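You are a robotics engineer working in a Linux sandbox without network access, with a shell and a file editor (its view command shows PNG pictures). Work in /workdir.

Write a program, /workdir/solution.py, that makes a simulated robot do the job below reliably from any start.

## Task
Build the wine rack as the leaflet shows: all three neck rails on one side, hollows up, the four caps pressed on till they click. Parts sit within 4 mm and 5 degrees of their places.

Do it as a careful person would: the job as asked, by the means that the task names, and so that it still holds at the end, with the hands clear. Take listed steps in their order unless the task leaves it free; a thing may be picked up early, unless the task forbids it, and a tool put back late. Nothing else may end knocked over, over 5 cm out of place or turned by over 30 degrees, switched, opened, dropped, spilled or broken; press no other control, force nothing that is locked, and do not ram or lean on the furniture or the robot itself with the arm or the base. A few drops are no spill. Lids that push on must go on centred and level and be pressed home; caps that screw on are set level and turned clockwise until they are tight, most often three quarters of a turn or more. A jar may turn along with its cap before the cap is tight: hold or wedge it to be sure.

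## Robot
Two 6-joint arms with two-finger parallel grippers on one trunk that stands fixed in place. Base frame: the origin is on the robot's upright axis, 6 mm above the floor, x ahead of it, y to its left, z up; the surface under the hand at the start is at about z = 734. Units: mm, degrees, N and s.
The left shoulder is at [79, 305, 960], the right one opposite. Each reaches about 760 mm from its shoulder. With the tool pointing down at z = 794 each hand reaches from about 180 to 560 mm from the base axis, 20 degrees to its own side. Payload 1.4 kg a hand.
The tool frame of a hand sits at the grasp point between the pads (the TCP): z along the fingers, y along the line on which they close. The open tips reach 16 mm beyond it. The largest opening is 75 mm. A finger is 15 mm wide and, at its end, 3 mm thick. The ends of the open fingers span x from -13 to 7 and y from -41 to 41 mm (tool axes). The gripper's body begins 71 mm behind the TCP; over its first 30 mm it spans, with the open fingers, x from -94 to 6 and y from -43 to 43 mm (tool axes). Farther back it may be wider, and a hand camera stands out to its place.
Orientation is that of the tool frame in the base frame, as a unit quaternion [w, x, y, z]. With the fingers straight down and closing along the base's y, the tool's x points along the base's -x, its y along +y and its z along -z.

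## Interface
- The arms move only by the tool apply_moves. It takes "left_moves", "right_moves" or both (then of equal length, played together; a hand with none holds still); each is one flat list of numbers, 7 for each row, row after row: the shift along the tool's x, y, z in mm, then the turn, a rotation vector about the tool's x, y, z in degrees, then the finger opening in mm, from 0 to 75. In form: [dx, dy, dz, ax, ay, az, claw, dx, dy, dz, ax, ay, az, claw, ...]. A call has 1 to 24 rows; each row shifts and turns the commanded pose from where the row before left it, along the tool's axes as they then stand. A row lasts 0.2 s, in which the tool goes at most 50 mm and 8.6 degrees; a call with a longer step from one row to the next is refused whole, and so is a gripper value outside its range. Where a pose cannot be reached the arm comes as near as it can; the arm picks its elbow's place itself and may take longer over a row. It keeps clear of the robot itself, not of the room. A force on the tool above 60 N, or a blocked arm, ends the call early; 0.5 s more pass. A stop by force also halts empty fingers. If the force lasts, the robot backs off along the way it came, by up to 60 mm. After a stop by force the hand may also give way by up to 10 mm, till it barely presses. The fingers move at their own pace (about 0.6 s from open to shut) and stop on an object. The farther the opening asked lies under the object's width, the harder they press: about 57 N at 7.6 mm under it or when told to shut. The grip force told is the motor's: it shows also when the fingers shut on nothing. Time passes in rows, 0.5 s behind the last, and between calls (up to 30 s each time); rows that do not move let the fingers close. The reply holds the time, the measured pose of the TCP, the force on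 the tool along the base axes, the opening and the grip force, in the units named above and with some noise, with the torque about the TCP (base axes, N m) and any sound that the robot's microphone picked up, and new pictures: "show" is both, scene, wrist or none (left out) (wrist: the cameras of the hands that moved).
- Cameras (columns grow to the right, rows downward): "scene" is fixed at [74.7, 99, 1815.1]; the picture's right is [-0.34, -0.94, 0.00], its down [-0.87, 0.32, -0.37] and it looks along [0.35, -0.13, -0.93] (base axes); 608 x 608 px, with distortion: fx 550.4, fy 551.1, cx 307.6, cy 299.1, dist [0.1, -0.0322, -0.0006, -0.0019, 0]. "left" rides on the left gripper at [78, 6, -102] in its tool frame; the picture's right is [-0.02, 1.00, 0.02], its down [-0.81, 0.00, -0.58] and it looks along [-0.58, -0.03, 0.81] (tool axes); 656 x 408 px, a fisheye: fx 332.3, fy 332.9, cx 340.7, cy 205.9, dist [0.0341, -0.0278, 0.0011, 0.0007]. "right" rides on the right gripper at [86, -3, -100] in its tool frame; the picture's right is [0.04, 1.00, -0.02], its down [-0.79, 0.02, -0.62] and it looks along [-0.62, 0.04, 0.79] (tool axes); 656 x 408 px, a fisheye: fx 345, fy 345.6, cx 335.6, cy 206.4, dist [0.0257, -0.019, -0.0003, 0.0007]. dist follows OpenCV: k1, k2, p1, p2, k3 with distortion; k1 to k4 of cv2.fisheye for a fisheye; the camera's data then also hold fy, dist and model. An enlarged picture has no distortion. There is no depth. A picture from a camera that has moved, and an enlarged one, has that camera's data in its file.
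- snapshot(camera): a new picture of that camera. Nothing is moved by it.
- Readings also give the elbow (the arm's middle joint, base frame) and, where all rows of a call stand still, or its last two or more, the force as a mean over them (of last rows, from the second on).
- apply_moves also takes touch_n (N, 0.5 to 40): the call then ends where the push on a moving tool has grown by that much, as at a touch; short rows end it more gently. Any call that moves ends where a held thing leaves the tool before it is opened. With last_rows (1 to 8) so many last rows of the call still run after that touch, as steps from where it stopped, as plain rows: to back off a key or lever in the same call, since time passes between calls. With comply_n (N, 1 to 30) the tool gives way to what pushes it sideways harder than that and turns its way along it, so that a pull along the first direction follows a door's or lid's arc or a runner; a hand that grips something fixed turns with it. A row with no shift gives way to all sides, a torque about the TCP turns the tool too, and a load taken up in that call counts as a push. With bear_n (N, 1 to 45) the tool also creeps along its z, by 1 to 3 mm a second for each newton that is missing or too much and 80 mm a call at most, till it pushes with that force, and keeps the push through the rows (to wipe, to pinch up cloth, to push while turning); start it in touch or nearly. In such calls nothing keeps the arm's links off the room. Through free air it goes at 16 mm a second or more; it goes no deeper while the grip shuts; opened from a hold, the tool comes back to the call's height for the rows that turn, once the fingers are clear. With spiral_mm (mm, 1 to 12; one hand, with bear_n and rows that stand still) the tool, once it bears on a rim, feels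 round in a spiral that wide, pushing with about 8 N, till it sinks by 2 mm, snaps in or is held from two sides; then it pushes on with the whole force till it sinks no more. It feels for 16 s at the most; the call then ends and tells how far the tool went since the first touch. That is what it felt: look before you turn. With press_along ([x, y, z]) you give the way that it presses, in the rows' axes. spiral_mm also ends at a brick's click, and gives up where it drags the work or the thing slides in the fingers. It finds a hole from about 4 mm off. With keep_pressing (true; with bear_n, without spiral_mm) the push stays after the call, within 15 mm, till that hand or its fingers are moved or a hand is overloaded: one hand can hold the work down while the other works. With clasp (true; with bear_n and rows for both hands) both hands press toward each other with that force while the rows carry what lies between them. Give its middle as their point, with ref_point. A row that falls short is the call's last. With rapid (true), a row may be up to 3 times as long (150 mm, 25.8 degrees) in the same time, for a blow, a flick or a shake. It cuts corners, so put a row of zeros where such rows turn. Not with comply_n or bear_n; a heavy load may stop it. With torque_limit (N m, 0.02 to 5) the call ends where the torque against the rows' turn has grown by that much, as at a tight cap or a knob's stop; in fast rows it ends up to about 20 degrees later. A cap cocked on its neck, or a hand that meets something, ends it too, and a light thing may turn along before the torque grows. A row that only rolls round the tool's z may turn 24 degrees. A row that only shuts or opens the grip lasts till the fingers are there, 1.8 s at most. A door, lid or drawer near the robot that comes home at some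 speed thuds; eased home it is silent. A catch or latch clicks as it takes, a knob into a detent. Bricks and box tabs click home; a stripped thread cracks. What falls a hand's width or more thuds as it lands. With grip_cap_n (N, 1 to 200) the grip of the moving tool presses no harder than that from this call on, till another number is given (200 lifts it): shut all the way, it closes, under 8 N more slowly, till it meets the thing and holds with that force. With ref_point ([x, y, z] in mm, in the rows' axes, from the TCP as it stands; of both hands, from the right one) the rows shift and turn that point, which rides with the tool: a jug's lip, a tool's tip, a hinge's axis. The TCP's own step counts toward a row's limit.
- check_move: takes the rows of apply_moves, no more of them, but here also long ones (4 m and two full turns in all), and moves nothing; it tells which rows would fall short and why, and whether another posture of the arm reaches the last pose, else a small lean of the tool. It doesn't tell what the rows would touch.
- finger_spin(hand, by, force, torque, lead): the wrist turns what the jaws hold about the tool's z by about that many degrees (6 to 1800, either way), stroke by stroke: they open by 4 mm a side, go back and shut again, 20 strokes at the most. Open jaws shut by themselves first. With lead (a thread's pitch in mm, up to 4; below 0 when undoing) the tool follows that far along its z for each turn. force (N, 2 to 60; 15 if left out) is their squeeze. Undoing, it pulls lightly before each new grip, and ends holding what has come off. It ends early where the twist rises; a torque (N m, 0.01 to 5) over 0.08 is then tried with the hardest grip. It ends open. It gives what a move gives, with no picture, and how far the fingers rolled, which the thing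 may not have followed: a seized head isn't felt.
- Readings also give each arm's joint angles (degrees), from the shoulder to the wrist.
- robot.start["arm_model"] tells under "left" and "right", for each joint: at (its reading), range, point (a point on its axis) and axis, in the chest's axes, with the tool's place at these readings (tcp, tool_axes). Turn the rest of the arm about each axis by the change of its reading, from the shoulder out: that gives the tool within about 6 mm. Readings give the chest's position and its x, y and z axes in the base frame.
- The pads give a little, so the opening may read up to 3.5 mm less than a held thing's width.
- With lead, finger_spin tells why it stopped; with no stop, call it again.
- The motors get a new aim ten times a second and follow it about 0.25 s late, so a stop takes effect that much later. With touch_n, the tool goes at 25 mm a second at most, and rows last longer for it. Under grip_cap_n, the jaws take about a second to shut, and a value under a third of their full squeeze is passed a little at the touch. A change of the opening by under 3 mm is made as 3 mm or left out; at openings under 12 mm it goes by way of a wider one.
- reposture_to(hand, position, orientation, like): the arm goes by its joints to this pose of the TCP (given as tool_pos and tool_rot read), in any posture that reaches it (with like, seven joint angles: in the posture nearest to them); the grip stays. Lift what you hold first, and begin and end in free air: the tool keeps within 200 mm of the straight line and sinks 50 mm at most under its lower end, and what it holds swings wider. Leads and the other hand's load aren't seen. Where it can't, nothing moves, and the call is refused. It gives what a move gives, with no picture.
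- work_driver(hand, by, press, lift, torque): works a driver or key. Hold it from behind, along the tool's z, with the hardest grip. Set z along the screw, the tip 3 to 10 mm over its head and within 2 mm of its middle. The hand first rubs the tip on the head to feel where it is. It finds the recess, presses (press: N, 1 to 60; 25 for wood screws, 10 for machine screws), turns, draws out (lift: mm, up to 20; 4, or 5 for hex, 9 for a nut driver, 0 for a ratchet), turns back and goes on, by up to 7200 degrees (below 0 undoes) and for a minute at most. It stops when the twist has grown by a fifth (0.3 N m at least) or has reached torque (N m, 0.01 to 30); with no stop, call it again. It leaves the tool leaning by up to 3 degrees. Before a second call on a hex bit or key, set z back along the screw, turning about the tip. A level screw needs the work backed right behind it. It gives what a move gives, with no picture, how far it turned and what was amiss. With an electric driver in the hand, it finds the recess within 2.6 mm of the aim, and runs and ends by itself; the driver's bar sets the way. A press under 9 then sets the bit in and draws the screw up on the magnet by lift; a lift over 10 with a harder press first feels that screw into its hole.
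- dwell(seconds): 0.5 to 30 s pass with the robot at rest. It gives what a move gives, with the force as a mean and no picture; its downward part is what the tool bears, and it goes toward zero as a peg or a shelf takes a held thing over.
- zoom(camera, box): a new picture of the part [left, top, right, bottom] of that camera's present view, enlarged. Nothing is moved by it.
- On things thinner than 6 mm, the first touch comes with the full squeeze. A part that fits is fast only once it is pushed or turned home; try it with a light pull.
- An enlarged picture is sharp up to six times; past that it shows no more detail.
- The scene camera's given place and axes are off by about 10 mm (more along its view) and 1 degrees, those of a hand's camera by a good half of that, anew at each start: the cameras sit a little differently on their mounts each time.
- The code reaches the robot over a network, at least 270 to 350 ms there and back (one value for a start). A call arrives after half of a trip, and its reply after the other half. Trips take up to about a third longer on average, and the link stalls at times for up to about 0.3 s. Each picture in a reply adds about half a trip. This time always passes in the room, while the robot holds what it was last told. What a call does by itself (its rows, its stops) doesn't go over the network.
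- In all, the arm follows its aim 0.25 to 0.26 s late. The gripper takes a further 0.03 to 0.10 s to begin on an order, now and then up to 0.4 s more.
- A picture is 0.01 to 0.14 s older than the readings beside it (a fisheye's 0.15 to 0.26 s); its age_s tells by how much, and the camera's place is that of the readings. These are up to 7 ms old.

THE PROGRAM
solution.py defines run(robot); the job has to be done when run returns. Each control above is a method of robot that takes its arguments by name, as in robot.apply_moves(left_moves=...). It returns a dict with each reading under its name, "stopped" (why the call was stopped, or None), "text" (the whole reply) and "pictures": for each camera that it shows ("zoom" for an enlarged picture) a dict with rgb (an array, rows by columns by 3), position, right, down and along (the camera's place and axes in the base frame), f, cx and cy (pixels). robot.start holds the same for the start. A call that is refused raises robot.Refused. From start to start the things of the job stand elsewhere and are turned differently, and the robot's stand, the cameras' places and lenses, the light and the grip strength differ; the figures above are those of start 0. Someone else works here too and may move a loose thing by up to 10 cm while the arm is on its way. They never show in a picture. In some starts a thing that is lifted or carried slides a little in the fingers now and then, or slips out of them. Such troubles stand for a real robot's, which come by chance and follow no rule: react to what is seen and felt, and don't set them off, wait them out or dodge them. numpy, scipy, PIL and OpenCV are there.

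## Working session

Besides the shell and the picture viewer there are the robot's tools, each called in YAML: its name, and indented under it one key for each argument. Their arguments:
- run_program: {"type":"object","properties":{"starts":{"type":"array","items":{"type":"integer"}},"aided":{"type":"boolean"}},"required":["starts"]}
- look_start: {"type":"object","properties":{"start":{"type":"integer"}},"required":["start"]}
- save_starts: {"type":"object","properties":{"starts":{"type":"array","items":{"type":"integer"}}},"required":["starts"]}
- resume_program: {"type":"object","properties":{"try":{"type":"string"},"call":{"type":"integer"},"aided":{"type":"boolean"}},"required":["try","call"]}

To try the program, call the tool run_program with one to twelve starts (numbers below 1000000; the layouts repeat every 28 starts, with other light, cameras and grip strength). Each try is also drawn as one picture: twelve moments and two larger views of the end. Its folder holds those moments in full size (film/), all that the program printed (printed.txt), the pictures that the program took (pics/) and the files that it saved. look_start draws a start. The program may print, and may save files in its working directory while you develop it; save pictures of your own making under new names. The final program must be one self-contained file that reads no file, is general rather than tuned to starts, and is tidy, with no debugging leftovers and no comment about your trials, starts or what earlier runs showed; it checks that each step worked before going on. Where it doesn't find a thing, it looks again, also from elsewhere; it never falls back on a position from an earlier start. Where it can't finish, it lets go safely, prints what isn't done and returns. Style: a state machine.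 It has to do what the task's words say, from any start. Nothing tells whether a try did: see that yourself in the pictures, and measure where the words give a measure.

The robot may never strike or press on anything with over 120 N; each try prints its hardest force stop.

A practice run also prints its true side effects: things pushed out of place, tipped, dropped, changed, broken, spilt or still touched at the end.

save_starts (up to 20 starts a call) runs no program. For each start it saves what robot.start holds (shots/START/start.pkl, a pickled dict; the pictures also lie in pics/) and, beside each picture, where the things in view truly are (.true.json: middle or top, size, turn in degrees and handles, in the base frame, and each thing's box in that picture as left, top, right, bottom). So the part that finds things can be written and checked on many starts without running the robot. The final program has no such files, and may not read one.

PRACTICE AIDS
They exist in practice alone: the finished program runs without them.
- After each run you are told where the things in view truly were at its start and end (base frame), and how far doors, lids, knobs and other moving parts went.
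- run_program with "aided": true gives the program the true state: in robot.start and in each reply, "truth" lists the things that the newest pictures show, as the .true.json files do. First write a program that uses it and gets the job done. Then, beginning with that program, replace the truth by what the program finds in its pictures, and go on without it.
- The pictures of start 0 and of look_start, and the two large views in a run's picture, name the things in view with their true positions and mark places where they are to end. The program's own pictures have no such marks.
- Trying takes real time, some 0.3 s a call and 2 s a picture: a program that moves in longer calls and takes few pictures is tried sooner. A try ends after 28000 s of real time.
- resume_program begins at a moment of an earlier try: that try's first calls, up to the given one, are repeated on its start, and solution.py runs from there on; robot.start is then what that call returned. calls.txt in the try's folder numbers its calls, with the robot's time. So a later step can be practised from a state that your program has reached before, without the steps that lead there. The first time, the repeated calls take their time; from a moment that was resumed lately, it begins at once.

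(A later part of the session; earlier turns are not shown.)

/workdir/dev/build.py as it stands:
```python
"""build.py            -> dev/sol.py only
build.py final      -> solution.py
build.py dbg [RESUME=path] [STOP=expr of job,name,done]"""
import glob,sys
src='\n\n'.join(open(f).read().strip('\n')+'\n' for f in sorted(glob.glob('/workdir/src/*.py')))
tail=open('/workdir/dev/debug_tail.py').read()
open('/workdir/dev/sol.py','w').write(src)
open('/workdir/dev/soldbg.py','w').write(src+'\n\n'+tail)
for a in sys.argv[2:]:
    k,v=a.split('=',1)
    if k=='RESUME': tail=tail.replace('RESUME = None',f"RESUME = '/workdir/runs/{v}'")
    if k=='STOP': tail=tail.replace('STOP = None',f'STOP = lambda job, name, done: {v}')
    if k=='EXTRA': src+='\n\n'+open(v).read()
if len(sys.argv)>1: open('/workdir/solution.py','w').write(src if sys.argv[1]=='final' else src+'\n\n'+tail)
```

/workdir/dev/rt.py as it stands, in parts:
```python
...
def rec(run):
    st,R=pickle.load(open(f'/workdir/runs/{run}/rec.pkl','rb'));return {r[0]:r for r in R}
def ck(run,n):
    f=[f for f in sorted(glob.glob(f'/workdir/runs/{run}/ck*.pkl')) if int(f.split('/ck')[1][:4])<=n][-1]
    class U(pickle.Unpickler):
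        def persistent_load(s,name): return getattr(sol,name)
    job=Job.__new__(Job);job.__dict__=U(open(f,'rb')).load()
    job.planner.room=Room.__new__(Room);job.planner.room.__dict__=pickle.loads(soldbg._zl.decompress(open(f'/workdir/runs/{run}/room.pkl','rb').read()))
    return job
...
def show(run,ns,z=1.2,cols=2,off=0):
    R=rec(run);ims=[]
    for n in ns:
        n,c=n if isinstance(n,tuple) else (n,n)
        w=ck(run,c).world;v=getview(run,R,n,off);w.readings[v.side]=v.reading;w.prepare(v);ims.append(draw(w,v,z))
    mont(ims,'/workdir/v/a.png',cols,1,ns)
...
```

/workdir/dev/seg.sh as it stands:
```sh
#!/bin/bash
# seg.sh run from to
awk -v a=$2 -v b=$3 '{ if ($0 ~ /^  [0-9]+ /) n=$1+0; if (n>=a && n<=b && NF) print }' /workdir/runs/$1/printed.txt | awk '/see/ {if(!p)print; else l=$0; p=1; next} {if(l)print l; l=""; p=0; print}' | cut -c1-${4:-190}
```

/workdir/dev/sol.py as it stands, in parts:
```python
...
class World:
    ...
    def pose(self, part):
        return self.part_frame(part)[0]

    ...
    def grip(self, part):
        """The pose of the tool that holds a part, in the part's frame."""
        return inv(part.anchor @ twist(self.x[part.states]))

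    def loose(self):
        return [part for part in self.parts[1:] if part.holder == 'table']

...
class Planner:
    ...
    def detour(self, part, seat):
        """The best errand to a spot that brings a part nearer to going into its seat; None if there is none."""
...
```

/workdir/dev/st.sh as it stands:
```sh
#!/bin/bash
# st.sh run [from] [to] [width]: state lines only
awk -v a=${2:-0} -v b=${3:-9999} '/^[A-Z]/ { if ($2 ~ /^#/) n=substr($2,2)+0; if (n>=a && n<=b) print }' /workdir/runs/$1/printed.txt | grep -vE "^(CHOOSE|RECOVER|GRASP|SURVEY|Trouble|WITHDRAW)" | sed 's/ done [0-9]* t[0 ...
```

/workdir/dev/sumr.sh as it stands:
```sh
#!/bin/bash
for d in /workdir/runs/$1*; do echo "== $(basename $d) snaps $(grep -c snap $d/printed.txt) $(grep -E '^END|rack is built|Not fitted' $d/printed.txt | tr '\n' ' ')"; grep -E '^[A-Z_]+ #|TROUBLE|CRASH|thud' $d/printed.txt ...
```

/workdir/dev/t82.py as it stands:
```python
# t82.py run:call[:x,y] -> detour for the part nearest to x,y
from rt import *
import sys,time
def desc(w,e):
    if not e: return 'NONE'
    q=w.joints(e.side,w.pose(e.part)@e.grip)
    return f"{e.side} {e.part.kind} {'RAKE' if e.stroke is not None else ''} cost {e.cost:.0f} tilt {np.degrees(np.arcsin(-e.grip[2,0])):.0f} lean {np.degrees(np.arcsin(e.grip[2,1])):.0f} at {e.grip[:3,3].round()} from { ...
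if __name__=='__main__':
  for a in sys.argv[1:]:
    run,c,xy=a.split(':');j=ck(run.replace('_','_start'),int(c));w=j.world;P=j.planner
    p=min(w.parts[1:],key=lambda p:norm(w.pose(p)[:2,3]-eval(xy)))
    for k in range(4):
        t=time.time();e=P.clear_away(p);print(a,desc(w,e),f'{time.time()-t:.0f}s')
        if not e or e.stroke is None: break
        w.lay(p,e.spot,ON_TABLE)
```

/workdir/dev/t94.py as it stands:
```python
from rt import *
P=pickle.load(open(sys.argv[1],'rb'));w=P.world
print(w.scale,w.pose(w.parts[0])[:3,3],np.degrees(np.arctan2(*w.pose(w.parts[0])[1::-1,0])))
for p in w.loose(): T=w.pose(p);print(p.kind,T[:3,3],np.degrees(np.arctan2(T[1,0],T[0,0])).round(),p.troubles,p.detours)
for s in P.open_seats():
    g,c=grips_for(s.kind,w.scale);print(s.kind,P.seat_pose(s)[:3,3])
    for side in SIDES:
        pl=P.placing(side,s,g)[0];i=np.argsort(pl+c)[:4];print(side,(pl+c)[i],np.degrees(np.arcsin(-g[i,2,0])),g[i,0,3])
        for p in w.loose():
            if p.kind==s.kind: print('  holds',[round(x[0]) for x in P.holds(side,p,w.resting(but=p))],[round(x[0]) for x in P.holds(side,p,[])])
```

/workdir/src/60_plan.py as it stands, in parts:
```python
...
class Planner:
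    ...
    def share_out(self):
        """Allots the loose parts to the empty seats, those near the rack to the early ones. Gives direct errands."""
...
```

```bash
cd /workdir/dev; bash st.sh 048_start293 759 830 150; bash seg.sh 048_start288 623 630 130 | grep -v see; python - <<'E'
from rt import *
run='048_start293';R=rec(run);ks=[k for k in R if R[k][3]['pictures'] and k>=763][:6];print(ks)
show(run,[(k,763) for k in ks[:4]],z=.8,cols=2)
E
```

```text
REACH #759 right cap cost 3 tilt 40 lean 0 at [-6.9 2.5 18.6] from [655.5 -430.0 737.2] to seat [540.6 -19.3 990.8]
TROUBLE the fingers missed the cap ['grasp']
SEARCH #773 
PLAN #780 
REACH #780 right cap cost 3 tilt 40 lean 0 at [-5.6 4.7 18.6] from [645.6 -517.5 737.2] to seat [539.6 -19.2 990.8]
CARRY #794 
INSERT #798 
PRESS #805 
RELEASE #810 
FINISH #814 
REPORT #818 
The rack is built.
END t3128 cpu192
  623 l3 gap22.6 F[0.9 -0.3 2.8] goal[1.5 1.0 65.6 0.3 -0.6 -0.2] 
  624 l3 gap22.6 F[3.7 -0.9 4.9] goal[2.3 0.7 64.9 0.3 -0.6 -0.3] 
TROUBLE something holds up the left hand ['insert', 'steer', 'check_free']
Trouble: something holds up the left hand.
RECOVER #624 done 12 t2268 
  625 l7 gap22.6 F[-4.6 0.7 -2.8] goal[2.1 1.3 65.1 0.1 -1.7 -0.7] 
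  626 r3 gap28.5 F[1.9 -1.7 1.9] 
  627 l4 gap22.6 F[-5.1 0.4 -3.9] goal[-0.6 -0.0 68.8 -0.3 -1.2 -0.6] 
  628 l2 gap22.6 F[-3.9 0.4 -3.4] goal[-0.7 0.0 68.7 -0.3 -1.2 -0.6] 
CARRY #628 done 12 t2296 
  629 l9 gap22.6 F[-5.0 1.4 -4.9] goal[-2.4 0.7 89.4 -0.3 -0.7 -0.1] 
  630 l2 gap22.6 F[-4.1 1.2 -3.9] goal[-2.6 0.9 89.3 -0.3 -0.7 -0.1] 
INSERT #630 done 12 t2303 
[763, 766, 777, 780, 784, 787]
```

View /workdir/v/a.png

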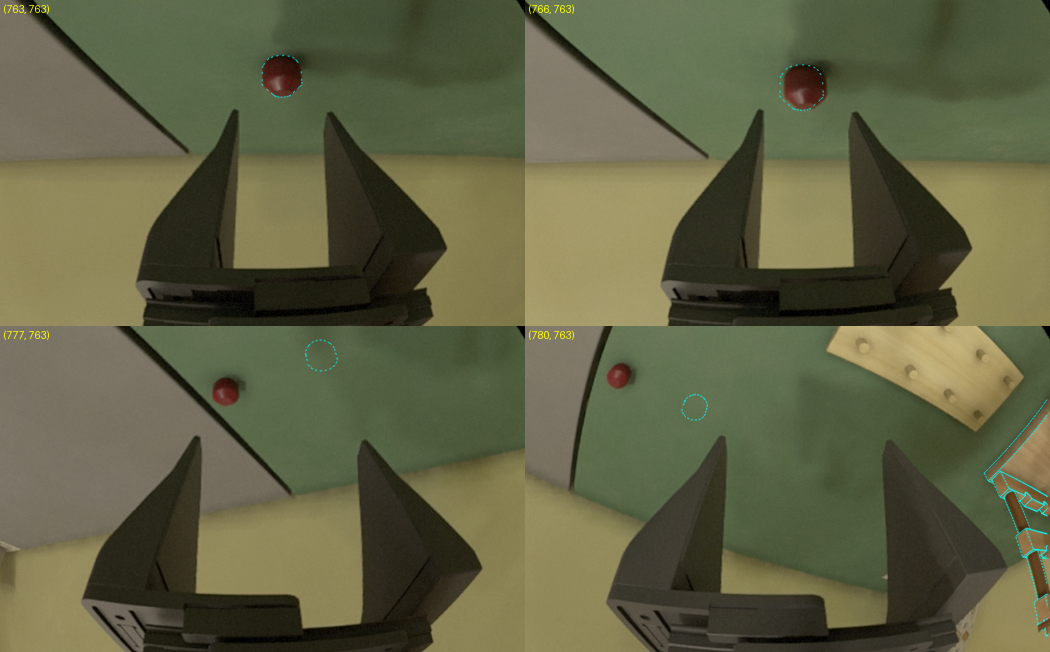

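```bash
cd /workdir; awk 'length>120' src/*.py; cp -r src dev/src_049; python dev/build.py final; cp solution.py dev/final_049.py; python dev/build.py dbg; cd dev; (python t84.py 21 9 13 & python t84.py 21 5 25; wait)
```

```text
ok   9 21 92s ~sR2 | ~cL2. ~bL15..... PUSH(neck rail,[431. 397.])....... SLIP(fallen neck rail,[403. 408.]) ~fL6........
ok   5 21 98s | ~sR14 ~cR16....... PUSH(bottle rail,[212. 497.])...... SLIP(upturned neck rail,[558. 387.]) ~uL12 ~fL9........
ok   13 21 97s | ~nL16. ~bL16 SLIP(upturned bottle rail,[695. 323.]) ~uL16 ~fR18.............. PUSH(side tie,[ 364. -335.]).....
ok   25 21 96s ~sR2 | ~nL29 ~nR3 ~cR13....... SLIP(fallen bottle rail,[318. 446.]) ~fL3. ~nL10..... PUSH(bottle rail,[554. 398.])........
```

run_program:
  starts: [317,321,313,301,296,305,315,310,302,316,306,320]

```text
start 317: the program ran to its end; ended at 1929 s after 830 calls; force stops 0; side effects: none; picture: runs/049_start317/film.png
truly, at the start (base frame, mm): wine rack base middle [427.0, 83.0, 779.0], turned -23.0 degrees; neck rail middle [373.0, 376.0, 757.0], turned -93.0 degrees; bottle rail middle [519.0, 365.0, 757.0], turned -105.0 degrees; rack upright middle [440.0, -146.0, 813.0], turned 118.0 degrees; rack upright middle [411.0, -204.0, 813.0], turned 143.0 degrees; rack upright middle [407.0, -303.0, 813.0], turned -157.0 degrees; rack upright middle [409.0, -340.0, 813.0], turned -117.0 degrees; neck rail middle [424.0, 376.0, 757.0], turned -97.0 degrees; bottle rail middle [586.0, 345.0, 757.0], turned -105.0 degrees; rack upright middle [480.0, -179.0, 813.0], turned 111.0 degrees; rack upright middle [485.0, -224.0, 813.0], turned -157.0 degrees; rack upright middle [468.0, -273.0, 813.0], turned 114.0 degrees; rack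 upright middle [453.0, -348.0, 813.0], turned -65.0 degrees; neck rail middle [469.0, 376.0, 757.0], turned -99.0 degrees; bottle rail middle [654.0, 314.0, 757.0], turned -98.0 degrees; side tie middle [562.0, -328.0, 746.0], turned -95.0 degrees
truly, at the end (base frame, mm): wine rack base middle [357.0, 29.0, 779.0], turned -62.0 degrees; neck rail middle [429.0, 67.0, 775.0], turned 118.0 degrees; bottle rail middle [284.0, -9.0, 775.0], turned 118.0 degrees; rack upright middle [482.0, -34.0, 858.0], turned 128.0 degrees; rack upright middle [338.0, -110.0, 858.0], turned 166.0 degrees; rack upright middle [375.0, 168.0, 858.0], turned -27.0 degrees; rack upright middle [231.0, 92.0, 858.0], turned -58.0 degrees; neck rail middle [428.0, 67.0, 882.0], turned 118.0 degrees; bottle rail middle [284.0, -9.0, 988.0], turned 118.0 degrees; rack upright middle [375.0, 168.0, 964.0], turned 160.0 degrees; rack upright middle [483.0, -34.0, 964.0], turned -119.0 degrees; rack upright middle [338.0, -110.0, 964.0], turned 158.0 degrees; rack upright middle [231.0, 92.0, 964.0], turned -1.0 degrees; neck rail middle [429.0, 68.0, 988.0], turned 118.0 degrees; bottle rail middle [284.0, -9.0, 882.0], turned 118.0 degrees; side tie middle [410.0, -72.0, 1011.0], turned -152.0 degrees

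start 321: the program ran to its end; ended at 2095 s after 861 calls; force stops 0; side effects: none; picture: runs/049_start321/film.png
truly, at the start (base frame, mm): wine rack base middle [514.0, 47.0, 772.0], turned -104.0 degrees; neck rail middle [651.0, 327.0, 752.0], turned -104.0 degrees; bottle rail middle [589.0, 317.0, 752.0], turned -98.0 degrees; rack upright middle [427.0, -164.0, 803.0], turned 45.0 degrees; rack upright middle [455.0, -207.0, 803.0], turned 81.0 degrees; rack upright middle [446.0, -256.0, 803.0], turned -107.0 degrees; rack upright middle [461.0, -335.0, 803.0], turned 1.0 degrees; neck rail middle [477.0, 388.0, 752.0], turned -97.0 degrees; bottle rail middle [430.0, 334.0, 752.0], turned -93.0 degrees; rack upright middle [488.0, -183.0, 803.0], turned -94.0 degrees; rack upright middle [525.0, -208.0, 803.0], turned 57.0 degrees; rack upright middle [490.0, -265.0, 803.0], turned -130.0 degrees; rack upright middle [508.0, -319.0, 803.0], turned -51.0 degrees; neck rail middle [520.0, 344.0, 752.0], turned -102.0 degrees; bottle rail middle [690.0, 292.0, 752.0], turned -103.0 degrees; side tie middle [298.0, -320.0, 742.0], turned -99.0 degrees
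truly, at the end (base frame, mm): wine rack base middle [451.0, 57.0, 772.0], turned -80.0 degrees; neck rail middle [524.0, 70.0, 963.0], turned 100.0 degrees; bottle rail middle [377.0, 44.0, 963.0], turned 100.0 degrees; rack upright middle [506.0, 172.0, 845.0], turned 82.0 degrees; rack upright middle [395.0, -59.0, 844.0], turned 82.0 degrees; rack upright middle [359.0, 146.0, 844.0], turned -61.0 degrees; rack upright middle [542.0, -33.0, 845.0], turned 25.0 degrees; neck rail middle [524.0, 69.0, 866.0], turned 100.0 degrees; bottle rail middle [377.0, 43.0, 866.0], turned 100.0 degrees; rack upright middle [359.0, 146.0, 941.0], turned -56.0 degrees; rack upright middle [542.0, -33.0, 941.0], turned 31.0 degrees; rack upright middle [395.0, -59.0, 941.0], turned -87.0 degrees; rack upright middle [506.0, 172.0, 941.0], turned -16.0 degrees; neck rail middle [524.0, 70.0, 769.0], turned 100.0 degrees; bottle rail middle [377.0, 44.0, 769.0], turned 100.0 degrees; side tie middle [433.0, 159.0, 984.0], turned 10.0 degrees

start 313: the program ran to its end; ended at 2218 s after 939 calls; force stops 0; side effects: none; picture: runs/049_start313/film.png
truly, at the start (base frame, mm): wine rack base middle [404.0, 93.0, 789.0], turned -97.0 degrees; neck rail middle [555.0, 404.0, 767.0], turned -108.0 degrees; bottle rail middle [423.0, 389.0, 767.0], turned -99.0 degrees; rack upright middle [439.0, -90.0, 824.0], turned 7.0 degrees; rack upright middle [427.0, -170.0, 824.0], turned -41.0 degrees; rack upright middle [431.0, -207.0, 824.0], turned -179.0 degrees; rack upright middle [434.0, -278.0, 824.0], turned 165.0 degrees; neck rail middle [486.0, 405.0, 767.0], turned -103.0 degrees; bottle rail middle [310.0, 459.0, 767.0], turned -88.0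 degrees; rack upright middle [479.0, -106.0, 824.0], turned 122.0 degrees; rack upright middle [505.0, -185.0, 824.0], turned -144.0 degrees; rack upright middle [506.0, -222.0, 824.0], turned -121.0 degrees; rack upright middle [492.0, -298.0, 824.0], turned -135.0 degrees; neck rail middle [377.0, 447.0, 767.0], turned -97.0 degrees; bottle rail middle [238.0, 416.0, 767.0], turned -91.0 degrees; side tie middle [200.0, -206.0, 755.0], turned 88.0 degrees
truly, at the end (base frame, mm): wine rack base middle [314.0, 99.0, 789.0], turned -90.0 degrees; neck rail middle [399.0, 99.0, 1005.0], turned 90.0 degrees; bottle rail middle [230.0, 100.0, 895.0], turned 90.0 degrees; rack upright middle [398.0, -19.0, 871.0], turned 2.0 degrees; rack upright middle [400.0, 217.0, 871.0], turned 6.0 degrees; rack upright middle [231.0, 218.0, 871.0], turned 180.0 degrees; rack upright middle [229.0, -18.0, 871.0], turned -127.0 degrees; neck rail middle [399.0, 99.0, 785.0], turned 89.0 degrees; bottle rail middle [230.0, 101.0, 1005.0], turned 90.0 degrees; rack upright middle [398.0, -19.0, 980.0], turned 138.0 degrees; rack upright middle [400.0, 217.0, 980.0], turned -84.0 degrees; rack upright middle [229.0, -17.0, 980.0], turned -76.0 degrees; neck rail middle [399.0, 99.0, 895.0], turned 90.0 degrees; bottle rail middle [231.0, 100.0, 785.0], turned 90.0 degrees; side tie middle [316.0, 218.0, 1029.0], turned 180.0 degrees; side tie middle [314.0, -18.0, 1029.0], turned 179.0 degrees

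start 301: the program ran to its end; ended at 1849 s after 794 calls; force stops 0; side effects: none; picture: runs/049_start301/film.png
truly, at the start (base frame, mm): wine rack base middle [342.0, 223.0, 778.0], turned -180.0 degrees; neck rail middle [337.0, 609.0, 758.0], turned 100.0 degrees; bottle rail middle [385.0, 593.0, 758.0], turned -83.0 degrees; rack upright middle [401.0, 20.0, 810.0], turned 118.0 degrees; rack upright middle [422.0, -8.0, 810.0], turned 134.0 degrees; rack upright middle [425.0, -78.0, 810.0], turned -8.0 degrees; rack upright middle [426.0, -116.0, 810.0], turned 46.0 degrees; neck rail middle [235.0, 586.0, 758.0], turned -69.0 degrees; bottle rail middle [180.0, 583.0, 758.0], turned 108.0 degrees; rack upright middle [477.0, 21.0, 810.0], turned -148.0 degrees; rack upright middle [469.0, -36.0, 810.0], turned 63.0 degrees; rack upright middle [485.0, -69.0, 810.0], turned -160.0 degrees; rack upright middle [478.0, -107.0, 810.0], turned 155.0 degrees; neck rail middle [304.0, 535.0, 758.0], turned -81.0 degrees; bottle rail middle [461.0, 606.0, 758.0], turned -73.0 degrees; side tie middle [267.0, -175.0, 748.0], turned -75.0 degrees
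truly, at the end (base frame, mm): wine rack base middle [351.0, 216.0, 778.0], turned -160.0 degrees; neck rail middle [377.0, 144.0, 972.0], turned 20.0 degrees; bottle rail middle [325.0, 287.0, 874.0], turned -160.0 degrees; rack upright middle [425.0, 323.0, 852.0], turned 160.0 degrees; rack upright middle [477.0, 181.0, 852.0], turned 170.0 degrees; rack upright middle [277.0, 108.0, 852.0], turned 20.0 degrees; rack upright middle [225.0, 251.0, 852.0], turned 101.0 degrees; neck rail middle [377.0, 145.0, 874.0], turned -160.0 degrees; bottle rail middle [325.0, 287.0, 972.0], turned 20.0 degrees; rack upright middle [476.0, 181.0, 950.0], turned -149.0 degrees; rack upright middle [425.0, 323.0, 950.0], turned 104.0 degrees; rack upright middle [277.0, 108.0, 950.0], turned -126.0 degrees; rack upright middle [226.0, 250.0, 950.0], turned -151.0 degrees; neck rail middle [377.0, 145.0, 775.0], turned -160.0 degrees; bottle rail middle [325.0, 287.0, 775.0], turned -160.0 degrees; side tie middle [450.0, 252.0, 994.0], turned -70.0 degrees

start 296: the program ran to its end; ended at 2106 s after 838 calls; force stops 0; side effects: none; picture: runs/049_start296/film.png
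truly, at the start (base frame, mm): wine rack base middle [371.0, 195.0, 787.0], turned 174.0 degrees; neck rail middle [422.0, 505.0, 766.0], turned 96.0 degrees; bottle rail middle [242.0, 516.0, 766.0], turned 88.0 degrees; rack upright middle [347.0, -62.0, 821.0], turned -119.0 degrees; rack upright middle [347.0, -122.0, 821.0], turned -125.0 degrees; rack upright middle [346.0, -182.0, 821.0], turned -171.0 degrees; rack upright middle [339.0, -224.0, 821.0], turned -99.0 degrees; neck rail middle [310.0, 471.0, 766.0], turned -85.0 degrees; bottle rail middle [482.0, 445.0, 766.0], turned -92.0 degrees; rack upright middle [419.0, -83.0, 821.0], turned -34.0 degrees; rack upright middle [407.0, -138.0, 821.0], turned -141.0 degrees; rack upright middle [395.0, -171.0, 821.0], turned -178.0 degrees; rack upright middle [411.0, -224.0, 821.0], turned 5.0 degrees; neck rail middle [363.0, 496.0, 766.0], turned -86.0 degrees; bottle rail middle [556.0, 480.0, 766.0], turned -102.0 degrees; side tie middle [178.0, -109.0, 755.0], turned -94.0 degrees
truly, at the end (base frame, mm): wine rack base middle [366.0, 162.0, 787.0], turned 135.0 degrees; neck rail middle [424.0, 218.0, 993.0], turned -45.0 degrees; bottle rail middle [309.0, 105.0, 889.0], turned -45.0 degrees; rack upright middle [344.0, 298.0, 866.0], turned -65.0 degrees; rack upright middle [503.0, 138.0, 866.0], turned -85.0 degrees; rack upright middle [388.0, 25.0, 866.0], turned 177.0 degrees; rack upright middle [230.0, 185.0, 866.0], turned -51.0 degrees; neck rail middle [423.0, 218.0, 784.0], turned 135.0 degrees; bottle rail middle [309.0, 105.0, 784.0], turned 135.0 degrees; rack upright middle [344.0, 298.0, 970.0], turned 11.0 degrees; rack upright middle [388.0, 25.0, 970.0], turned -116.0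 degrees; rack upright middle [503.0, 138.0, 970.0], turned -138.0 degrees; rack upright middle [229.0, 185.0, 970.0], turned 61.0 degrees; neck rail middle [424.0, 218.0, 889.0], turned 135.0 degrees; bottle rail middle [309.0, 105.0, 993.0], turned 135.0 degrees; side tie middle [287.0, 241.0, 1016.0], turned 44.0 degrees

start 305: the program ran to its end; ended at 2132 s after 918 calls; force stops 0; side effects: none; picture: runs/049_start305/film.png
truly, at the start (base frame, mm): wine rack base middle [478.0, 85.0, 779.0], turned -177.0 degrees; neck rail middle [631.0, 365.0, 757.0], turned -105.0 degrees; bottle rail middle [330.0, 447.0, 757.0], turned -96.0 degrees; rack upright middle [441.0, -132.0, 814.0], turned 43.0 degrees; rack upright middle [461.0, -162.0, 814.0], turned 159.0 degrees; rack upright middle [443.0, -223.0, 814.0], turned -157.0 degrees; rack upright middle [438.0, -288.0, 814.0], turned 118.0 degrees; neck rail middle [539.0, 382.0, 757.0], turned -104.0 degrees; bottle rail middle [585.0, 408.0, 757.0], turned -103.0 degrees; rack upright middle [502.0, -129.0, 814.0], turned 38.0 degrees; rack upright middle [517.0, -176.0, 814.0], turned -89.0 degrees; rack upright middle [503.0, -255.0, 814.0], turned 48.0 degrees; rack upright middle [497.0, -292.0, 814.0], turned -92.0 degrees; neck rail middle [459.0, 335.0, 757.0], turned 75.0 degrees; bottle rail middle [399.0, 389.0, 757.0], turned -96.0 degrees; side tie middle [273.0, 66.0, 746.0], turned 79.0 degrees
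truly, at the end (base frame, mm): wine rack base middle [361.0, 28.0, 779.0], turned -174.0 degrees; neck rail middle [370.0, -55.0, 884.0], turned 6.0 degrees; bottle rail middle [353.0, 110.0, 884.0], turned -174.0 degrees; rack upright middle [468.0, 122.0, 860.0], turned 82.0 degrees; rack upright middle [485.0, -43.0, 860.0], turned 150.0 degrees; rack upright middle [237.0, 99.0, 860.0], turned -113.0 degrees; neck rail middle [369.0, -55.0, 991.0], turned -174.0 degrees; bottle rail middle [353.0, 110.0, 991.0], turned -174.0 degrees; rack upright middle [469.0, 122.0, 968.0], turned 60.0 degrees; rack upright middle [237.0, 98.0, 968.0], turned -43.0 degrees; rack upright middle [254.0, -67.0, 968.0], turned 91.0 degrees; rack upright middle [485.0, -43.0, 968.0], turned -125.0 degrees; neck rail middle [369.0, -55.0, 776.0], turned 6.0 degrees; bottle rail middle [353.0, 110.0, 776.0], turned -174.0 degrees; side tie middle [245.0, 16.0, 1015.0], turned 96.0 degrees; side tie middle [477.0, 39.0, 1015.0], turned -84.0 degrees

start 315: the program ran to its end; ended at 2640 s after 1075 calls; force stops 0; side effects: none; picture: runs/049_start315/film.png
truly, at the start (base frame, mm): wine rack base middle [518.0, -16.0, 779.0], turned -99.0 degrees; neck rail middle [606.0, 265.0, 757.0], turned 85.0 degrees; bottle rail middle [406.0, 261.0, 757.0], turned 87.0 degrees; rack upright middle [459.0, -223.0, 813.0], turned 126.0 degrees; rack upright middle [441.0, -258.0, 813.0], turned 168.0 degrees; rack upright middle [414.0, -312.0, 813.0], turned -86.0 degrees; rack upright middle [405.0, -362.0, 813.0], turned -148.0 degrees; neck rail middle [488.0, 323.0, 757.0], turned -105.0 degrees; bottle rail middle [663.0, 257.0, 757.0], turned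 -91.0 degrees; rack upright middle [516.0, -245.0, 813.0], turned -110.0 degrees; rack upright middle [484.0, -272.0, 813.0], turned -23.0 degrees; rack upright middle [452.0, -351.0, 813.0], turned 42.0 degrees; rack upright middle [432.0, -385.0, 813.0], turned 132.0 degrees; neck rail middle [528.0, 285.0, 757.0], turned 70.0 degrees; bottle rail middle [724.0, 115.0, 757.0], turned -124.0 degrees; side tie middle [294.0, -155.0, 746.0], turned -106.0 degrees
truly, at the end (base frame, mm): wine rack base middle [384.0, 1.0, 779.0], turned -108.0 degrees; neck rail middle [462.0, -23.0, 986.0], turned 72.0 degrees; bottle rail middle [307.0, 26.0, 776.0], turned 72.0 degrees; rack upright middle [341.0, 134.0, 858.0], turned 123.0 degrees; rack upright middle [427.0, -131.0, 858.0], turned -136.0 degrees; rack upright middle [273.0, -83.0, 858.0], turned -46.0 degrees; rack upright middle [495.0, 85.0, 858.0], turned -95.0 degrees; neck rail middle [462.0, -23.0, 881.0], turned -108.0 degrees; bottle rail middle [307.0, 26.0, 881.0], turned -108.0 degrees; rack upright middle [427.0, -131.0, 963.0], turned -114.0 degrees; rack upright middle [342.0, 133.0, 963.0], turned 17.0 degrees; rack upright middle [273.0, -83.0, 963.0], turned 109.0 degrees; rack upright middle [496.0, 85.0, 963.0], turned 174.0 degrees; neck rail middle [461.0, -23.0, 776.0], turned 72.0 degrees; bottle rail middle [307.0, 25.0, 986.0], turned 72.0 degrees; side tie middle [350.0, -107.0, 1009.0], turned 162.0 degrees

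start 310: the program ran to its end; ended at 2025 s after 861 calls; force stops 0; side effects: none; picture: runs/049_start310/film.png
truly, at the start (base frame, mm): wine rack base middle [447.0, 75.0, 784.0], turned 176.0 degrees; neck rail middle [523.0, 392.0, 763.0], turned -101.0 degrees; bottle rail middle [398.0, 377.0, 763.0], turned 73.0 degrees; rack upright middle [387.0, -149.0, 817.0], turned -114.0 degrees; rack upright middle [401.0, -186.0, 817.0], turned -117.0 degrees; rack upright middle [390.0, -233.0, 817.0], turned 42.0 degrees; rack upright middle [348.0, -294.0, 817.0], turned 21.0 degrees; neck rail middle [346.0, 482.0, 763.0], turned 88.0 degrees; bottle rail middle [468.0, 407.0, 763.0], turned -98.0 degrees; rack upright middle [459.0, -148.0, 817.0], turned -19.0 degrees; rack upright middle [429.0, -212.0, 817.0], turned -39.0 degrees; rack upright middle [436.0, -247.0, 817.0], turned 77.0 degrees; rack upright middle [410.0, -299.0, 817.0], turned 140.0 degrees; neck rail middle [579.0, 366.0, 763.0], turned -102.0 degrees; bottle rail middle [612.0, 322.0, 763.0], turned -103.0 degrees; side tie middle [264.0, -216.0, 752.0], turned -99.0 degrees
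truly, at the end (base frame, mm): wine rack base middle [394.0, 111.0, 784.0], turned -162.0 degrees; neck rail middle [419.0, 36.0, 781.0], turned -162.0 degrees; bottle rail middle [369.0, 186.0, 781.0], turned 18.0 degrees; rack upright middle [474.0, 220.0, 861.0], turned -95.0 degrees; rack upright middle [314.0, 1.0, 861.0], turned -39.0 degrees; rack upright middle [523.0, 71.0, 861.0], turned 61.0 degrees; rack upright middle [264.0, 151.0, 861.0], turned 82.0 degrees; neck rail middle [418.0, 36.0, 986.0], turned 18.0 degrees; bottle rail middle [369.0, 186.0, 883.0], turned -162.0 degrees; rack upright middle [523.0, 71.0, 963.0], turned 28.0 degrees; rack upright middle [474.0, 220.0, 963.0], turned -6.0 degrees; rack upright middle [313.0, 1.0, 963.0], turned 100.0 degrees; rack upright middle [264.0, 151.0, 963.0], turned -159.0 degrees; neck rail middle [419.0, 36.0, 883.0], turned -162.0 degrees; bottle rail middle [369.0, 186.0, 986.0], turned -162.0 degrees; side tie middle [498.0, 146.0, 1008.0], turned -72.0 degrees

start 302: the program ran to its end; ended at 2038 s after 857 calls; force stops 0; side effects: none; picture: runs/049_start302/film.png
truly, at the start (base frame, mm): wine rack base middle [474.0, 76.0, 770.0], turned -2.0 degrees; neck rail middle [294.0, 236.0, 751.0], turned -93.0 degrees; bottle rail middle [533.0, 403.0, 751.0], turned -96.0 degrees; rack upright middle [448.0, -122.0, 802.0], turned 92.0 degrees; rack upright middle [444.0, -179.0, 802.0], turned -91.0 degrees; rack upright middle [475.0, -201.0, 802.0], turned -42.0 degrees; rack upright middle [448.0, -260.0, 802.0], turned -146.0 degrees; neck rail middle [649.0, 378.0, 751.0], turned 73.0 degrees; bottle rail middle [582.0, 338.0, 751.0], turned -111.0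 degrees; rack upright middle [501.0, -116.0, 802.0], turned -130.0 degrees; rack upright middle [503.0, -151.0, 802.0], turned -133.0 degrees; rack upright middle [518.0, -233.0, 802.0], turned -115.0 degrees; rack upright middle [509.0, -292.0, 802.0], turned -93.0 degrees; neck rail middle [470.0, 361.0, 751.0], turned 93.0 degrees; bottle rail middle [416.0, 417.0, 751.0], turned 90.0 degrees; side tie middle [252.0, -356.0, 740.0], turned -104.0 degrees
truly, at the end (base frame, mm): wine rack base middle [365.0, 62.0, 770.0], turned -10.0 degrees; neck rail middle [352.0, -12.0, 962.0], turned 170.0 degrees; bottle rail middle [378.0, 135.0, 865.0], turned 170.0 degrees; rack upright middle [275.0, 154.0, 843.0], turned 135.0 degrees; rack upright middle [481.0, 117.0, 843.0], turned -65.0 degrees; rack upright middle [249.0, 6.0, 843.0], turned -77.0 degrees; neck rail middle [352.0, -12.0, 768.0], turned -10.0 degrees; bottle rail middle [378.0, 136.0, 962.0], turned 170.0 degrees; rack upright middle [275.0, 154.0, 941.0], turned -141.0 degrees; rack upright middle [481.0, 117.0, 941.0], turned -110.0 degrees; rack upright middle [455.0, -31.0, 941.0], turned -104.0 degrees; rack upright middle [248.0, 6.0, 941.0], turned -25.0 degrees; neck rail middle [352.0, -12.0, 865.0], turned -10.0 degrees; bottle rail middle [378.0, 136.0, 768.0], turned -10.0 degrees; side tie middle [262.0, 80.0, 984.0], turned 80.0 degrees; side tie middle [468.0, 43.0, 984.0], turned -100.0 degrees

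start 316: the program ran to its end; ended at 1820 s after 741 calls; force stops 0; side effects: none; picture: runs/049_start316/film.png
truly, at the start (base frame, mm): wine rack base middle [465.0, 35.0, 778.0], turned 72.0 degrees; neck rail middle [398.0, 382.0, 756.0], turned 70.0 degrees; bottle rail middle [573.0, 328.0, 756.0], turned -103.0 degrees; rack upright middle [430.0, -175.0, 813.0], turned 135.0 degrees; rack upright middle [408.0, -243.0, 813.0], turned 124.0 degrees; rack upright middle [398.0, -283.0, 813.0], turned 6.0 degrees; rack upright middle [420.0, -353.0, 813.0], turned 110.0 degrees; neck rail middle [705.0, 360.0, 756.0], turned -105.0 degrees; bottle rail middle [625.0, 302.0, 756.0], turned -110.0 degrees; rack upright middle [478.0, -184.0, 813.0], turned -93.0 degrees; rack upright middle [475.0, -222.0, 813.0], turned -139.0 degrees; rack upright middle [465.0, -290.0, 813.0], turned -110.0 degrees; rack upright middle [449.0, -375.0, 813.0], turned -81.0 degrees; neck rail middle [437.0, 358.0, 756.0], turned 70.0 degrees; bottle rail middle [498.0, 349.0, 756.0], turned 72.0 degrees; side tie middle [283.0, -165.0, 744.0], turned -93.0 degrees
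truly, at the end (base frame, mm): wine rack base middle [387.0, 57.0, 778.0], turned 63.0 degrees; neck rail middle [462.0, 18.0, 992.0], turned 63.0 degrees; bottle rail middle [313.0, 95.0, 775.0], turned -117.0 degrees; rack upright middle [367.0, 199.0, 859.0], turned 177.0 degrees; rack upright middle [408.0, -86.0, 859.0], turned 148.0 degrees; rack upright middle [515.0, 122.0, 859.0], turned 42.0 degrees; rack upright middle [260.0, -9.0, 859.0], turned -148.0 degrees; neck rail middle [462.0, 18.0, 883.0], turned 63.0 degrees; bottle rail middle [625.0, 302.0, 756.0], turned -110.0 degrees; rack upright middle [367.0, 199.0, 968.0], turned -40.0 degrees; rack upright middle [515.0, 122.0, 968.0], turned -101.0 degrees; rack upright middle [408.0, -86.0, 968.0], turned -81.0 degrees; rack upright middle [260.0, -9.0, 968.0], turned -10.0 degrees; neck rail middle [462.0, 18.0, 775.0], turned 63.0 degrees; bottle rail middle [314.0, 95.0, 883.0], turned -117.0 degrees; side tie middle [259.0, -238.0, 744.0], turned -89.0 degrees

start 306: the program ran to its end; ended at 2070 s after 806 calls; force stops 0; side effects: none; picture: runs/049_start306/film.png
truly, at the start (base frame, mm): wine rack base middle [427.0, 146.0, 771.0], turned -72.0 degrees; neck rail middle [164.0, 364.0, 749.0], turned -79.0 degrees; bottle rail middle [229.0, 434.0, 749.0], turned 106.0 degrees; rack upright middle [445.0, -96.0, 808.0], turned -95.0 degrees; rack upright middle [473.0, -133.0, 808.0], turned -143.0 degrees; rack upright middle [506.0, -218.0, 808.0], turned 81.0 degrees; rack upright middle [538.0, -244.0, 808.0], turned 39.0 degrees; neck rail middle [332.0, 475.0, 749.0], turned 102.0 degrees; bottle rail middle [388.0, 473.0, 749.0], turned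 -73.0 degrees; rack upright middle [500.0, -43.0, 808.0], turned 88.0 degrees; rack upright middle [521.0, -85.0, 808.0], turned -42.0 degrees; rack upright middle [546.0, -169.0, 808.0], turned -176.0 degrees; rack upright middle [589.0, -227.0, 808.0], turned -129.0 degrees; neck rail middle [278.0, 457.0, 749.0], turned -74.0 degrees; bottle rail middle [456.0, 560.0, 749.0], turned -69.0 degrees; side tie middle [256.0, -88.0, 737.0], turned -76.0 degrees
truly, at the end (base frame, mm): wine rack base middle [367.0, 156.0, 771.0], turned -71.0 degrees; neck rail middle [448.0, 183.0, 768.0], turned 109.0 degrees; bottle rail middle [286.0, 128.0, 768.0], turned 109.0 degrees; rack upright middle [410.0, 297.0, 855.0], turned -28.0 degrees; rack upright middle [324.0, 15.0, 855.0], turned -88.0 degrees; rack upright middle [247.0, 242.0, 855.0], turned 130.0 degrees; rack upright middle [487.0, 70.0, 855.0], turned 123.0 degrees; neck rail middle [449.0, 184.0, 991.0], turned -71.0 degrees; bottle rail middle [286.0, 129.0, 879.0], turned 109.0 degrees; rack upright middle [410.0, 297.0, 966.0], turned 141.0 degrees; rack upright middle [486.0, 70.0, 966.0], turned -16.0 degrees; rack upright middle [324.0, 15.0, 966.0], turned -134.0 degrees; rack upright middle [247.0, 242.0, 966.0], turned -78.0 degrees; neck rail middle [449.0, 183.0, 879.0], turned 109.0 degrees; bottle rail middle [286.0, 128.0, 991.0], turned -71.0 degrees; side tie middle [329.0, 270.0, 1015.0], turned 19.0 degrees

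start 320: the program ran to its end; ended at 1907 s after 802 calls; force stops 0; side effects: none; picture: runs/049_start320/film.png
truly, at the start (base frame, mm): wine rack base middle [431.0, 64.0, 770.0], turned -8.0 degrees; neck rail middle [538.0, 400.0, 750.0], turned 99.0 degrees; bottle rail middle [257.0, 346.0, 750.0], turned 84.0 degrees; rack upright middle [467.0, -130.0, 803.0], turned -130.0 degrees; rack upright middle [481.0, -168.0, 803.0], turned -31.0 degrees; rack upright middle [509.0, -224.0, 803.0], turned 141.0 degrees; rack upright middle [512.0, -282.0, 803.0], turned -177.0 degrees; neck rail middle [337.0, 364.0, 750.0], turned -82.0 degrees; bottle rail middle [434.0, 406.0, 750.0], turned 100.0 degrees; rack upright middle [510.0, -123.0, 803.0], turned -69.0 degrees; rack upright middle [542.0, -168.0, 803.0], turned 158.0 degrees; rack upright middle [550.0, -241.0, 803.0], turned -91.0 degrees; rack upright middle [557.0, -287.0, 803.0], turned -172.0 degrees; neck rail middle [489.0, 385.0, 750.0], turned 105.0 degrees; bottle rail middle [389.0, 370.0, 750.0], turned 106.0 degrees; side tie middle [361.0, -236.0, 739.0], turned -84.0 degrees
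truly, at the end (base frame, mm): wine rack base middle [376.0, 66.0, 770.0], turned -52.0 degrees; neck rail middle [436.0, 115.0, 968.0], turned -51.0 degrees; bottle rail middle [316.0, 18.0, 767.0], turned -52.0 degrees; rack upright middle [248.0, 103.0, 845.0], turned -70.0 degrees; rack upright middle [504.0, 30.0, 845.0], turned -27.0 degrees; rack upright middle [369.0, 199.0, 845.0], turned -171.0 degrees; rack upright middle [383.0, -66.0, 845.0], turned -153.0 degrees; neck rail middle [436.0, 115.0, 767.0], turned 128.0 degrees; bottle rail middle [316.0, 19.0, 968.0], turned -52.0 degrees; rack upright middle [248.0, 103.0, 946.0], turned -24.0 degrees; rack upright middle [504.0, 30.0, 946.0], turned -179.0 degrees; rack upright middle [383.0, -66.0, 946.0], turned -67.0 degrees; rack upright middle [369.0, 199.0, 946.0], turned -126.0 degrees; neck rail middle [437.0, 115.0, 867.0], turned 129.0 degrees; bottle rail middle [316.0, 19.0, 867.0], turned 128.0 degrees; side tie middle [309.0, 151.0, 990.0], turned -141.0 degrees
```

```bash
cd /workdir; cp dev/final_049.py solution.py; cd dev; bash sumr.sh 049 110 6; python t96.py 049 | cut -c1-150; bash st.sh 049_start316 0 999 140 | grep -v "^CARRY\|^INSERT\|^RELEASE\|^SET_DOWN" | head -50
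```

```text
== 049_start296 snaps 4 The rack is built. END t2918 cpu234 
CARRY #58 done 0 t496 
TROUBLE stopped in row 4 (right hand): the held thing left the tool; the commanded pose is now the measured on
CHOOSE #62 done 0 t513 
SEARCH #62 done 0 t513 
CHOOSE #377 done 6 t1299 
SEARCH #377 done 6 t1299 
== 049_start301 snaps 4 The rack is built. END t2601 cpu201 
== 049_start302 snaps 4 The rack is built. END t2785 cpu215 
== 049_start305 snaps 4 The rack is built. END t3005 cpu233 
INSERT #440 done 7 t1372 
TROUBLE the bottle rail does not go on ['insert']
INSERT #455 done 7 t1421 
TROUBLE the bottle rail does not go on ['insert']
CARRY #672 done 13 t2064 
TROUBLE stopped in row 4 (left hand): the held thing left the tool; the commanded pose is now the measured one
== 049_start306 snaps 4 The rack is built. END t2889 cpu217 
== 049_start310 snaps 4 The rack is built. END t2684 cpu221 
CHOOSE #88 done 0 t563 
FIND_RACK #88 done 0 t563 
== 049_start313 snaps 4 The rack is built. END t3088 cpu252 
== 049_start315 snaps 4 The rack is built. END t3409 cpu275 
CARRY #206 done 0 t858 
TROUBLE stopped in row 7 (left hand): the held thing left the tool; the commanded pose is now the measured one
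CHOOSE #210 done 0 t869 
SEARCH #210 done 0 t869 
CHOOSE #772 done 13 t2313 
SEARCH #772 done 13 t2313 
== 049_start316 snaps 0 Not fitted: 1 x bottle rail, 2 x side tie, 4 x cap. END t2177 cpu226 
GRASP #210 done 0 t865 
TROUBLE the fingers missed the cap ['grasp']
CHOOSE #224 done 0 t877 
SEARCH #224 done 0 t877 
INSERT #342 done 2 t1159 
TROUBLE the lower upright does not go on ['insert']
== 049_start317 snaps 4 The rack is built. END t2759 cpu204 
GRASP #748 done 18 t2423 
TROUBLE the fingers missed the cap ['grasp']
CHOOSE #757 done 18 t2432 
SEARCH #757 done 18 t2432 
== 049_start320 snaps 4 The rack is built. END t2690 cpu195 
== 049_start321 snaps 4 The rack is built. END t3019 cpu209 
CHOOSE #88 done 0 t566 
SEARCH #88 done 0 t566 
INSERT #555 done 12 t1746 
TROUBLE the neck rail does not go on ['insert']
SET_DOWN #572 done 12 t1887 
TROUBLE something lies where the neck rail was to be put down ['set_down']
049_start296 slide 33mm -41deg short 1mm -2deg lever 278
049_start301 slide 11mm 23deg short 3mm 3deg lever 260
049_start302 slide 114mm -9deg short 3mm -0deg lever 259
049_start305 slide 132mm 2deg short 2mm -0deg lever 287
049_start306 slide 67mm 1deg short 5mm 0deg lever 297
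049_start310 slide 59mm 25deg short 4mm 2deg lever 273 slide 75mm 1deg short 8mm 1deg lever 275 JUMP('FIND_RACK', '88', '0')57 FIND_RACK#88 done 0
049_start313 slide 95mm 7deg short 4mm 0deg lever 292
049_start315 slide 136mm -9deg short 1mm 0deg lever 232
049_start316 slide 83mm -10deg short 2mm -1deg lever 238
049_start317 slide 96mm -44deg short 8mm -5deg lever 165
049_start320 slide 58mm -46deg short 2mm -2deg lever 268
049_start321 slide 69mm 26deg short 6mm 2deg lever 214
PLAN #44 
REACH #44 right side tie cost 3 tilt 5 lean 0 at [-2.5 0.0 19.0] from [283.8 -165.0 738.3] to spot [258.8 -237.5 738.3]
SLIDE_BASE #65 
REACH #101 right neck rail cost 32 tilt 33 lean -40 at [-104.5 4.9 26.8] from [398.6 382.5 738.7] to spot [526.9 -475.7 738.7]
REACH #135 left neck rail cost 31 tilt 32 lean -24 at [-104.5 1.1 23.5] from [706.1 360.6 738.9] to spot [541.6 -149.4 738.9]
REACH #172 right cap cost 14 tilt 43 lean -16 at [-4.7 -7.1 21.3] from [665.3 -53.0 739.5] to spot [325.2 249.5 739.5]
REACH #206 right cap cost 17 tilt 43 lean -16 at [-7.8 3.4 21.3] from [718.7 -197.8 739.5] to spot [358.2 290.4 739.5]
TROUBLE the fingers missed the cap ['grasp']
SEARCH #224 
PLAN #230 
REACH #230 right cap cost 12 tilt 45 lean 0 at [-7.3 -2.7 18.1] from [705.8 -262.0 739.4] to spot [361.6 296.7 739.4]
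REACH #255 left neck rail cost 3 tilt -5 lean 0 at [-3.9 0.0 24.2] from [438.0 358.2 738.7] to seat [461.4 17.1 757.5]
REACH #292 left bottle rail cost 3 tilt -5 lean 0 at [3.9 -0.0 24.2] from [573.4 328.2 738.9] to seat [314.2 94.6 757.7]
REACH #322 right lower upright cost 3 tilt 45 lean 0 at [-5.1 0.0 95.2] from [399.1 -283.5 747.4] to seat [516.1 122.3 793.1]
TROUBLE the lower upright does not go on ['insert']
TROUBLE the lower upright does not go on ['insert']
REACH #389 right lower upright cost 3 tilt 35 lean 0 at [-3.9 -3.3 96.1] from [430.9 -175.0 747.5] to seat [367.7 199.3 793.0]
REACH #419 right lower upright cost 2 tilt 10 lean 0 at [-4.4 -1.6 98.3] from [409.4 -243.1 747.5] to seat [409.7 -86.0 793.0]
REACH #445 right lower upright cost 2 tilt 15 lean 0 at [-3.7 3.1 97.9] from [421.0 -353.6 747.5] to seat [260.5 -9.3 793.0]
REACH #474 left bottle rail cost 3 tilt 5 lean 0 at [-4.4 0.0 23.5] from [498.6 349.2 738.7] to seat [314.5 94.9 866.1]
REACH #507 right neck rail cost 5 tilt 15 lean 0 at [51.8 -0.0 19.5] from [540.3 -149.8 738.7] to seat [462.7 18.2 866.1]
REACH #541 right upper upright cost 2 tilt 20 lean 0 at [-4.7 -1.7 97.4] from [466.2 -289.7 747.5] to seat [408.7 -85.7 901.6]
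REACH #570 right upper upright cost 4 tilt 55 lean 0 at [-4.9 0.0 94.3] from [476.7 -222.4 747.5] to seat [516.3 122.1 901.6]
REACH #604 right upper upright cost 2 tilt 20 lean 0 at [-5.0 0.0 97.4] from [450.5 -375.5 747.5] to seat [260.7 -9.1 901.6]
REACH #631 right upper upright cost 4 tilt 50 lean 0 at [-5.0 0.0 94.7] from [479.7 -184.2 747.6] to seat [368.3 198.9 901.6]
REACH #660 right neck rail cost 5 tilt 35 lean 0 at [-52.1 0.0 19.0] from [528.6 -475.6 738.8] to seat [462.4 18.4 974.6]
MAKE_ROOM #693 
TROUBLE the bottle rail cannot be fetched ['make_room']
CHECK #695 
PLAN #704 
MAKE_ROOM #704 
TROUBLE the bottle rail cannot be fetched ['make_room']
CHECK #706 
PLAN #709 
MAKE_ROOM #709 
TROUBLE the bottle rail cannot be fetched ['make_room']
CHECK #711 
PLAN #714 
MAKE_ROOM #714 
TROUBLE the bottle rail cannot be fetched ['make_room']
CHECK #716 
PLAN #720 
MAKE_ROOM #720 
TROUBLE the bottle rail cannot be fetched ['make_room']
CHECK #722 
PLAN #724 
MAKE_ROOM #724 
TROUBLE the bottle rail cannot be fetched ['make_room']
CHECK #726 
PLAN #728 
```

```bash
cd /workdir/dev; cat > t101.py <<'E'
from rt import *
run='049_start316'
for n in (255,322,474,541,660,693,704):
    j=ck(run,n);w=j.world;P=j.planner
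    E=[e for e in P.share_out() if e.part.kind=='bottle rail']
    print(n,[(w.pose(e.part)[:2,3].round().tolist(),round(e.seat.anchor[2,3]),round(e.cost),e.side,round(e.grip[0,3]),round(np.degrees(np.arcsin(-e.grip[2,0])))) for e in E])
pickle.dump(P,open('/tmp/p316.pkl','wb'))
E
python t101.py; python t94.py /tmp/p316.pkl; sed -n 275,292p ../src/60_plan.py
```

```text
255 [([499.0, 349.0], 18, 3, 'left', -4, 0), ([573.0, 328.0], 122, 2, 'left', 4, 0), ([626.0, 303.0], 226, 1004, 'right', -52, 25)]
322 [([499.0, 349.0], 122, 2, 'left', -4, 5), ([626.0, 303.0], 226, 1004, 'right', -52, 25)]
474 [([499.0, 349.0], 122, 3, 'left', -4, 5), ([626.0, 302.0], 226, 1004, 'right', -52, 25)]
541 [([626.0, 302.0], 226, 1004, 'right', -52, 25)]
660 [([626.0, 302.0], 226, 1004, 'right', -52, 25)]
693 [([626.0, 302.0], 226, 1004, 'right', -52, 25)]
704 [([626.0, 302.0], 226, 1004, 'right', -52, 25)]
1.0435834340638313 [388.53  56.89 738.79] 62.71587815388299
bottle rail [625.62 302.37 738.79] 70.0 0 0
side tie [ 328.34 -217.69  738.79] 88.0 0 0
side tie [ 260.02 -237.61  738.79] 91.0 0 1
cap [328.99 250.15 738.79] -17.0 0 1
cap [574.18 -98.94 738.79] 3.0 0 0
cap [ 236.13 -443.13  738.79] -4.0 0 0
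cap [365.79 301.01 738.79] 34.0 0 1
bottle rail [314.33  95.16 974.64]
left [1000.   1000.03 1000.03 1000.11] [10.  5. 15.  0.] [-4.64 -4.43 -4.81 -4.18]
  holds [6, 6, 6, 6, 7, 8] [6, 6, 6, 6, 6, 6]
right [3.62 3.7  3.95 4.26] [25. 30. 35. 40.] [-52.02 -52.08 -52.11 -52.09]
  holds [] []
        """Poses on the table that are free for a part, with a cost for being cramped or where things are amiss."""
        world, far = self.world, 660 if part.kind in FALLEN else 600
        x, y, yaw = world.random.uniform((200, -480, 0), (far, 620, 360), (12000, 3)).T
        poses = shift(x, y, world.table) @ turn('z', yaw)
        room = self.room_for(part, poses)
        cost = np.maximum(0, 50 - room) / 10
        for other in world.parts:
            if other.holder in SIDES or other.doubt >= .7 and other is not part:
                cost += np.maximum(0, 300 - norm((poses - world.pose(other))[:, :2, 3])) / 30
        some = np.flatnonzero(room > 26)[:120 if part.kind in ROUND else 500]
        return poses[some], cost[some]

    def raking(self, part, seat):
        """The roomiest errand that draws a part a little way over the table; None if there is none."""
        world, pose, bar, errands = self.world, self.world.pose(part), proper(part.kind) in BARS, []
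        for side, way in itertools.product(SIDES, turn('z', np.arange(0, 360, 90)) if bar else turns_of(part.kind)):
            hooks, stroke, drawn, price = hooks_for(part.kind, world.scale, bar and abs(way[0, 0]) < .5)
            spots = pose @ way @ drawn @ inv(way)
```

```bash
cd /workdir/dev; cat > t102.py <<'E'
from rt import *
run='049_start316'
for n in map(int,sys.argv[1:]):
  for gone in ((),('cap',),('cap','side tie')):
    j=ck(run,n);w=j.world;P=j.planner;t=time.time()
    w.parts=[p for p in w.parts if p.kind not in gone]
    p=[p for p in w.loose() if p.kind=='bottle rail' and w.pose(p)[0,3]>600][0];s=[s for s in P.steps[4] if s.kind=='bottle rail'][0];o=[]
    for k in range(3):
        e=P.detour(p,s);o.append(e and (round(e.cost),e.spot[:2,3].round().tolist(),round(np.degrees(np.arctan(e.spot[1,0]/e.spot[0,0])))))
    print(n,gone,o,round(time.time()-t),flush=True)
E
python t102.py 255 & python t102.py 541 693; wait
```

```text
255 () [None, None, None] 2
255 ('cap',) [(34, [343.0, 299.0], 74), (34, [341.0, 307.0], 76), None] 2
541 () [None, None, None] 6
255 ('cap', 'side tie') [(12, [284.0, -232.0], 82), (11, [265.0, -234.0], 81), (11, [259.0, -230.0], 81)] 3
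541 ('cap',) [None, None, None] 6
541 ('cap', 'side tie') [(10, [288.0, -231.0], 90), (11, [267.0, -241.0], 72), (10, [253.0, -241.0], 83)] 5
693 () [None, None, None] 6
693 ('cap',) [None, None, None] 6
693 ('cap', 'side tie') [(10, [264.0, -244.0], 75), (10, [262.0, -236.0], 84), (10, [262.0, -245.0], 81)] 5
```

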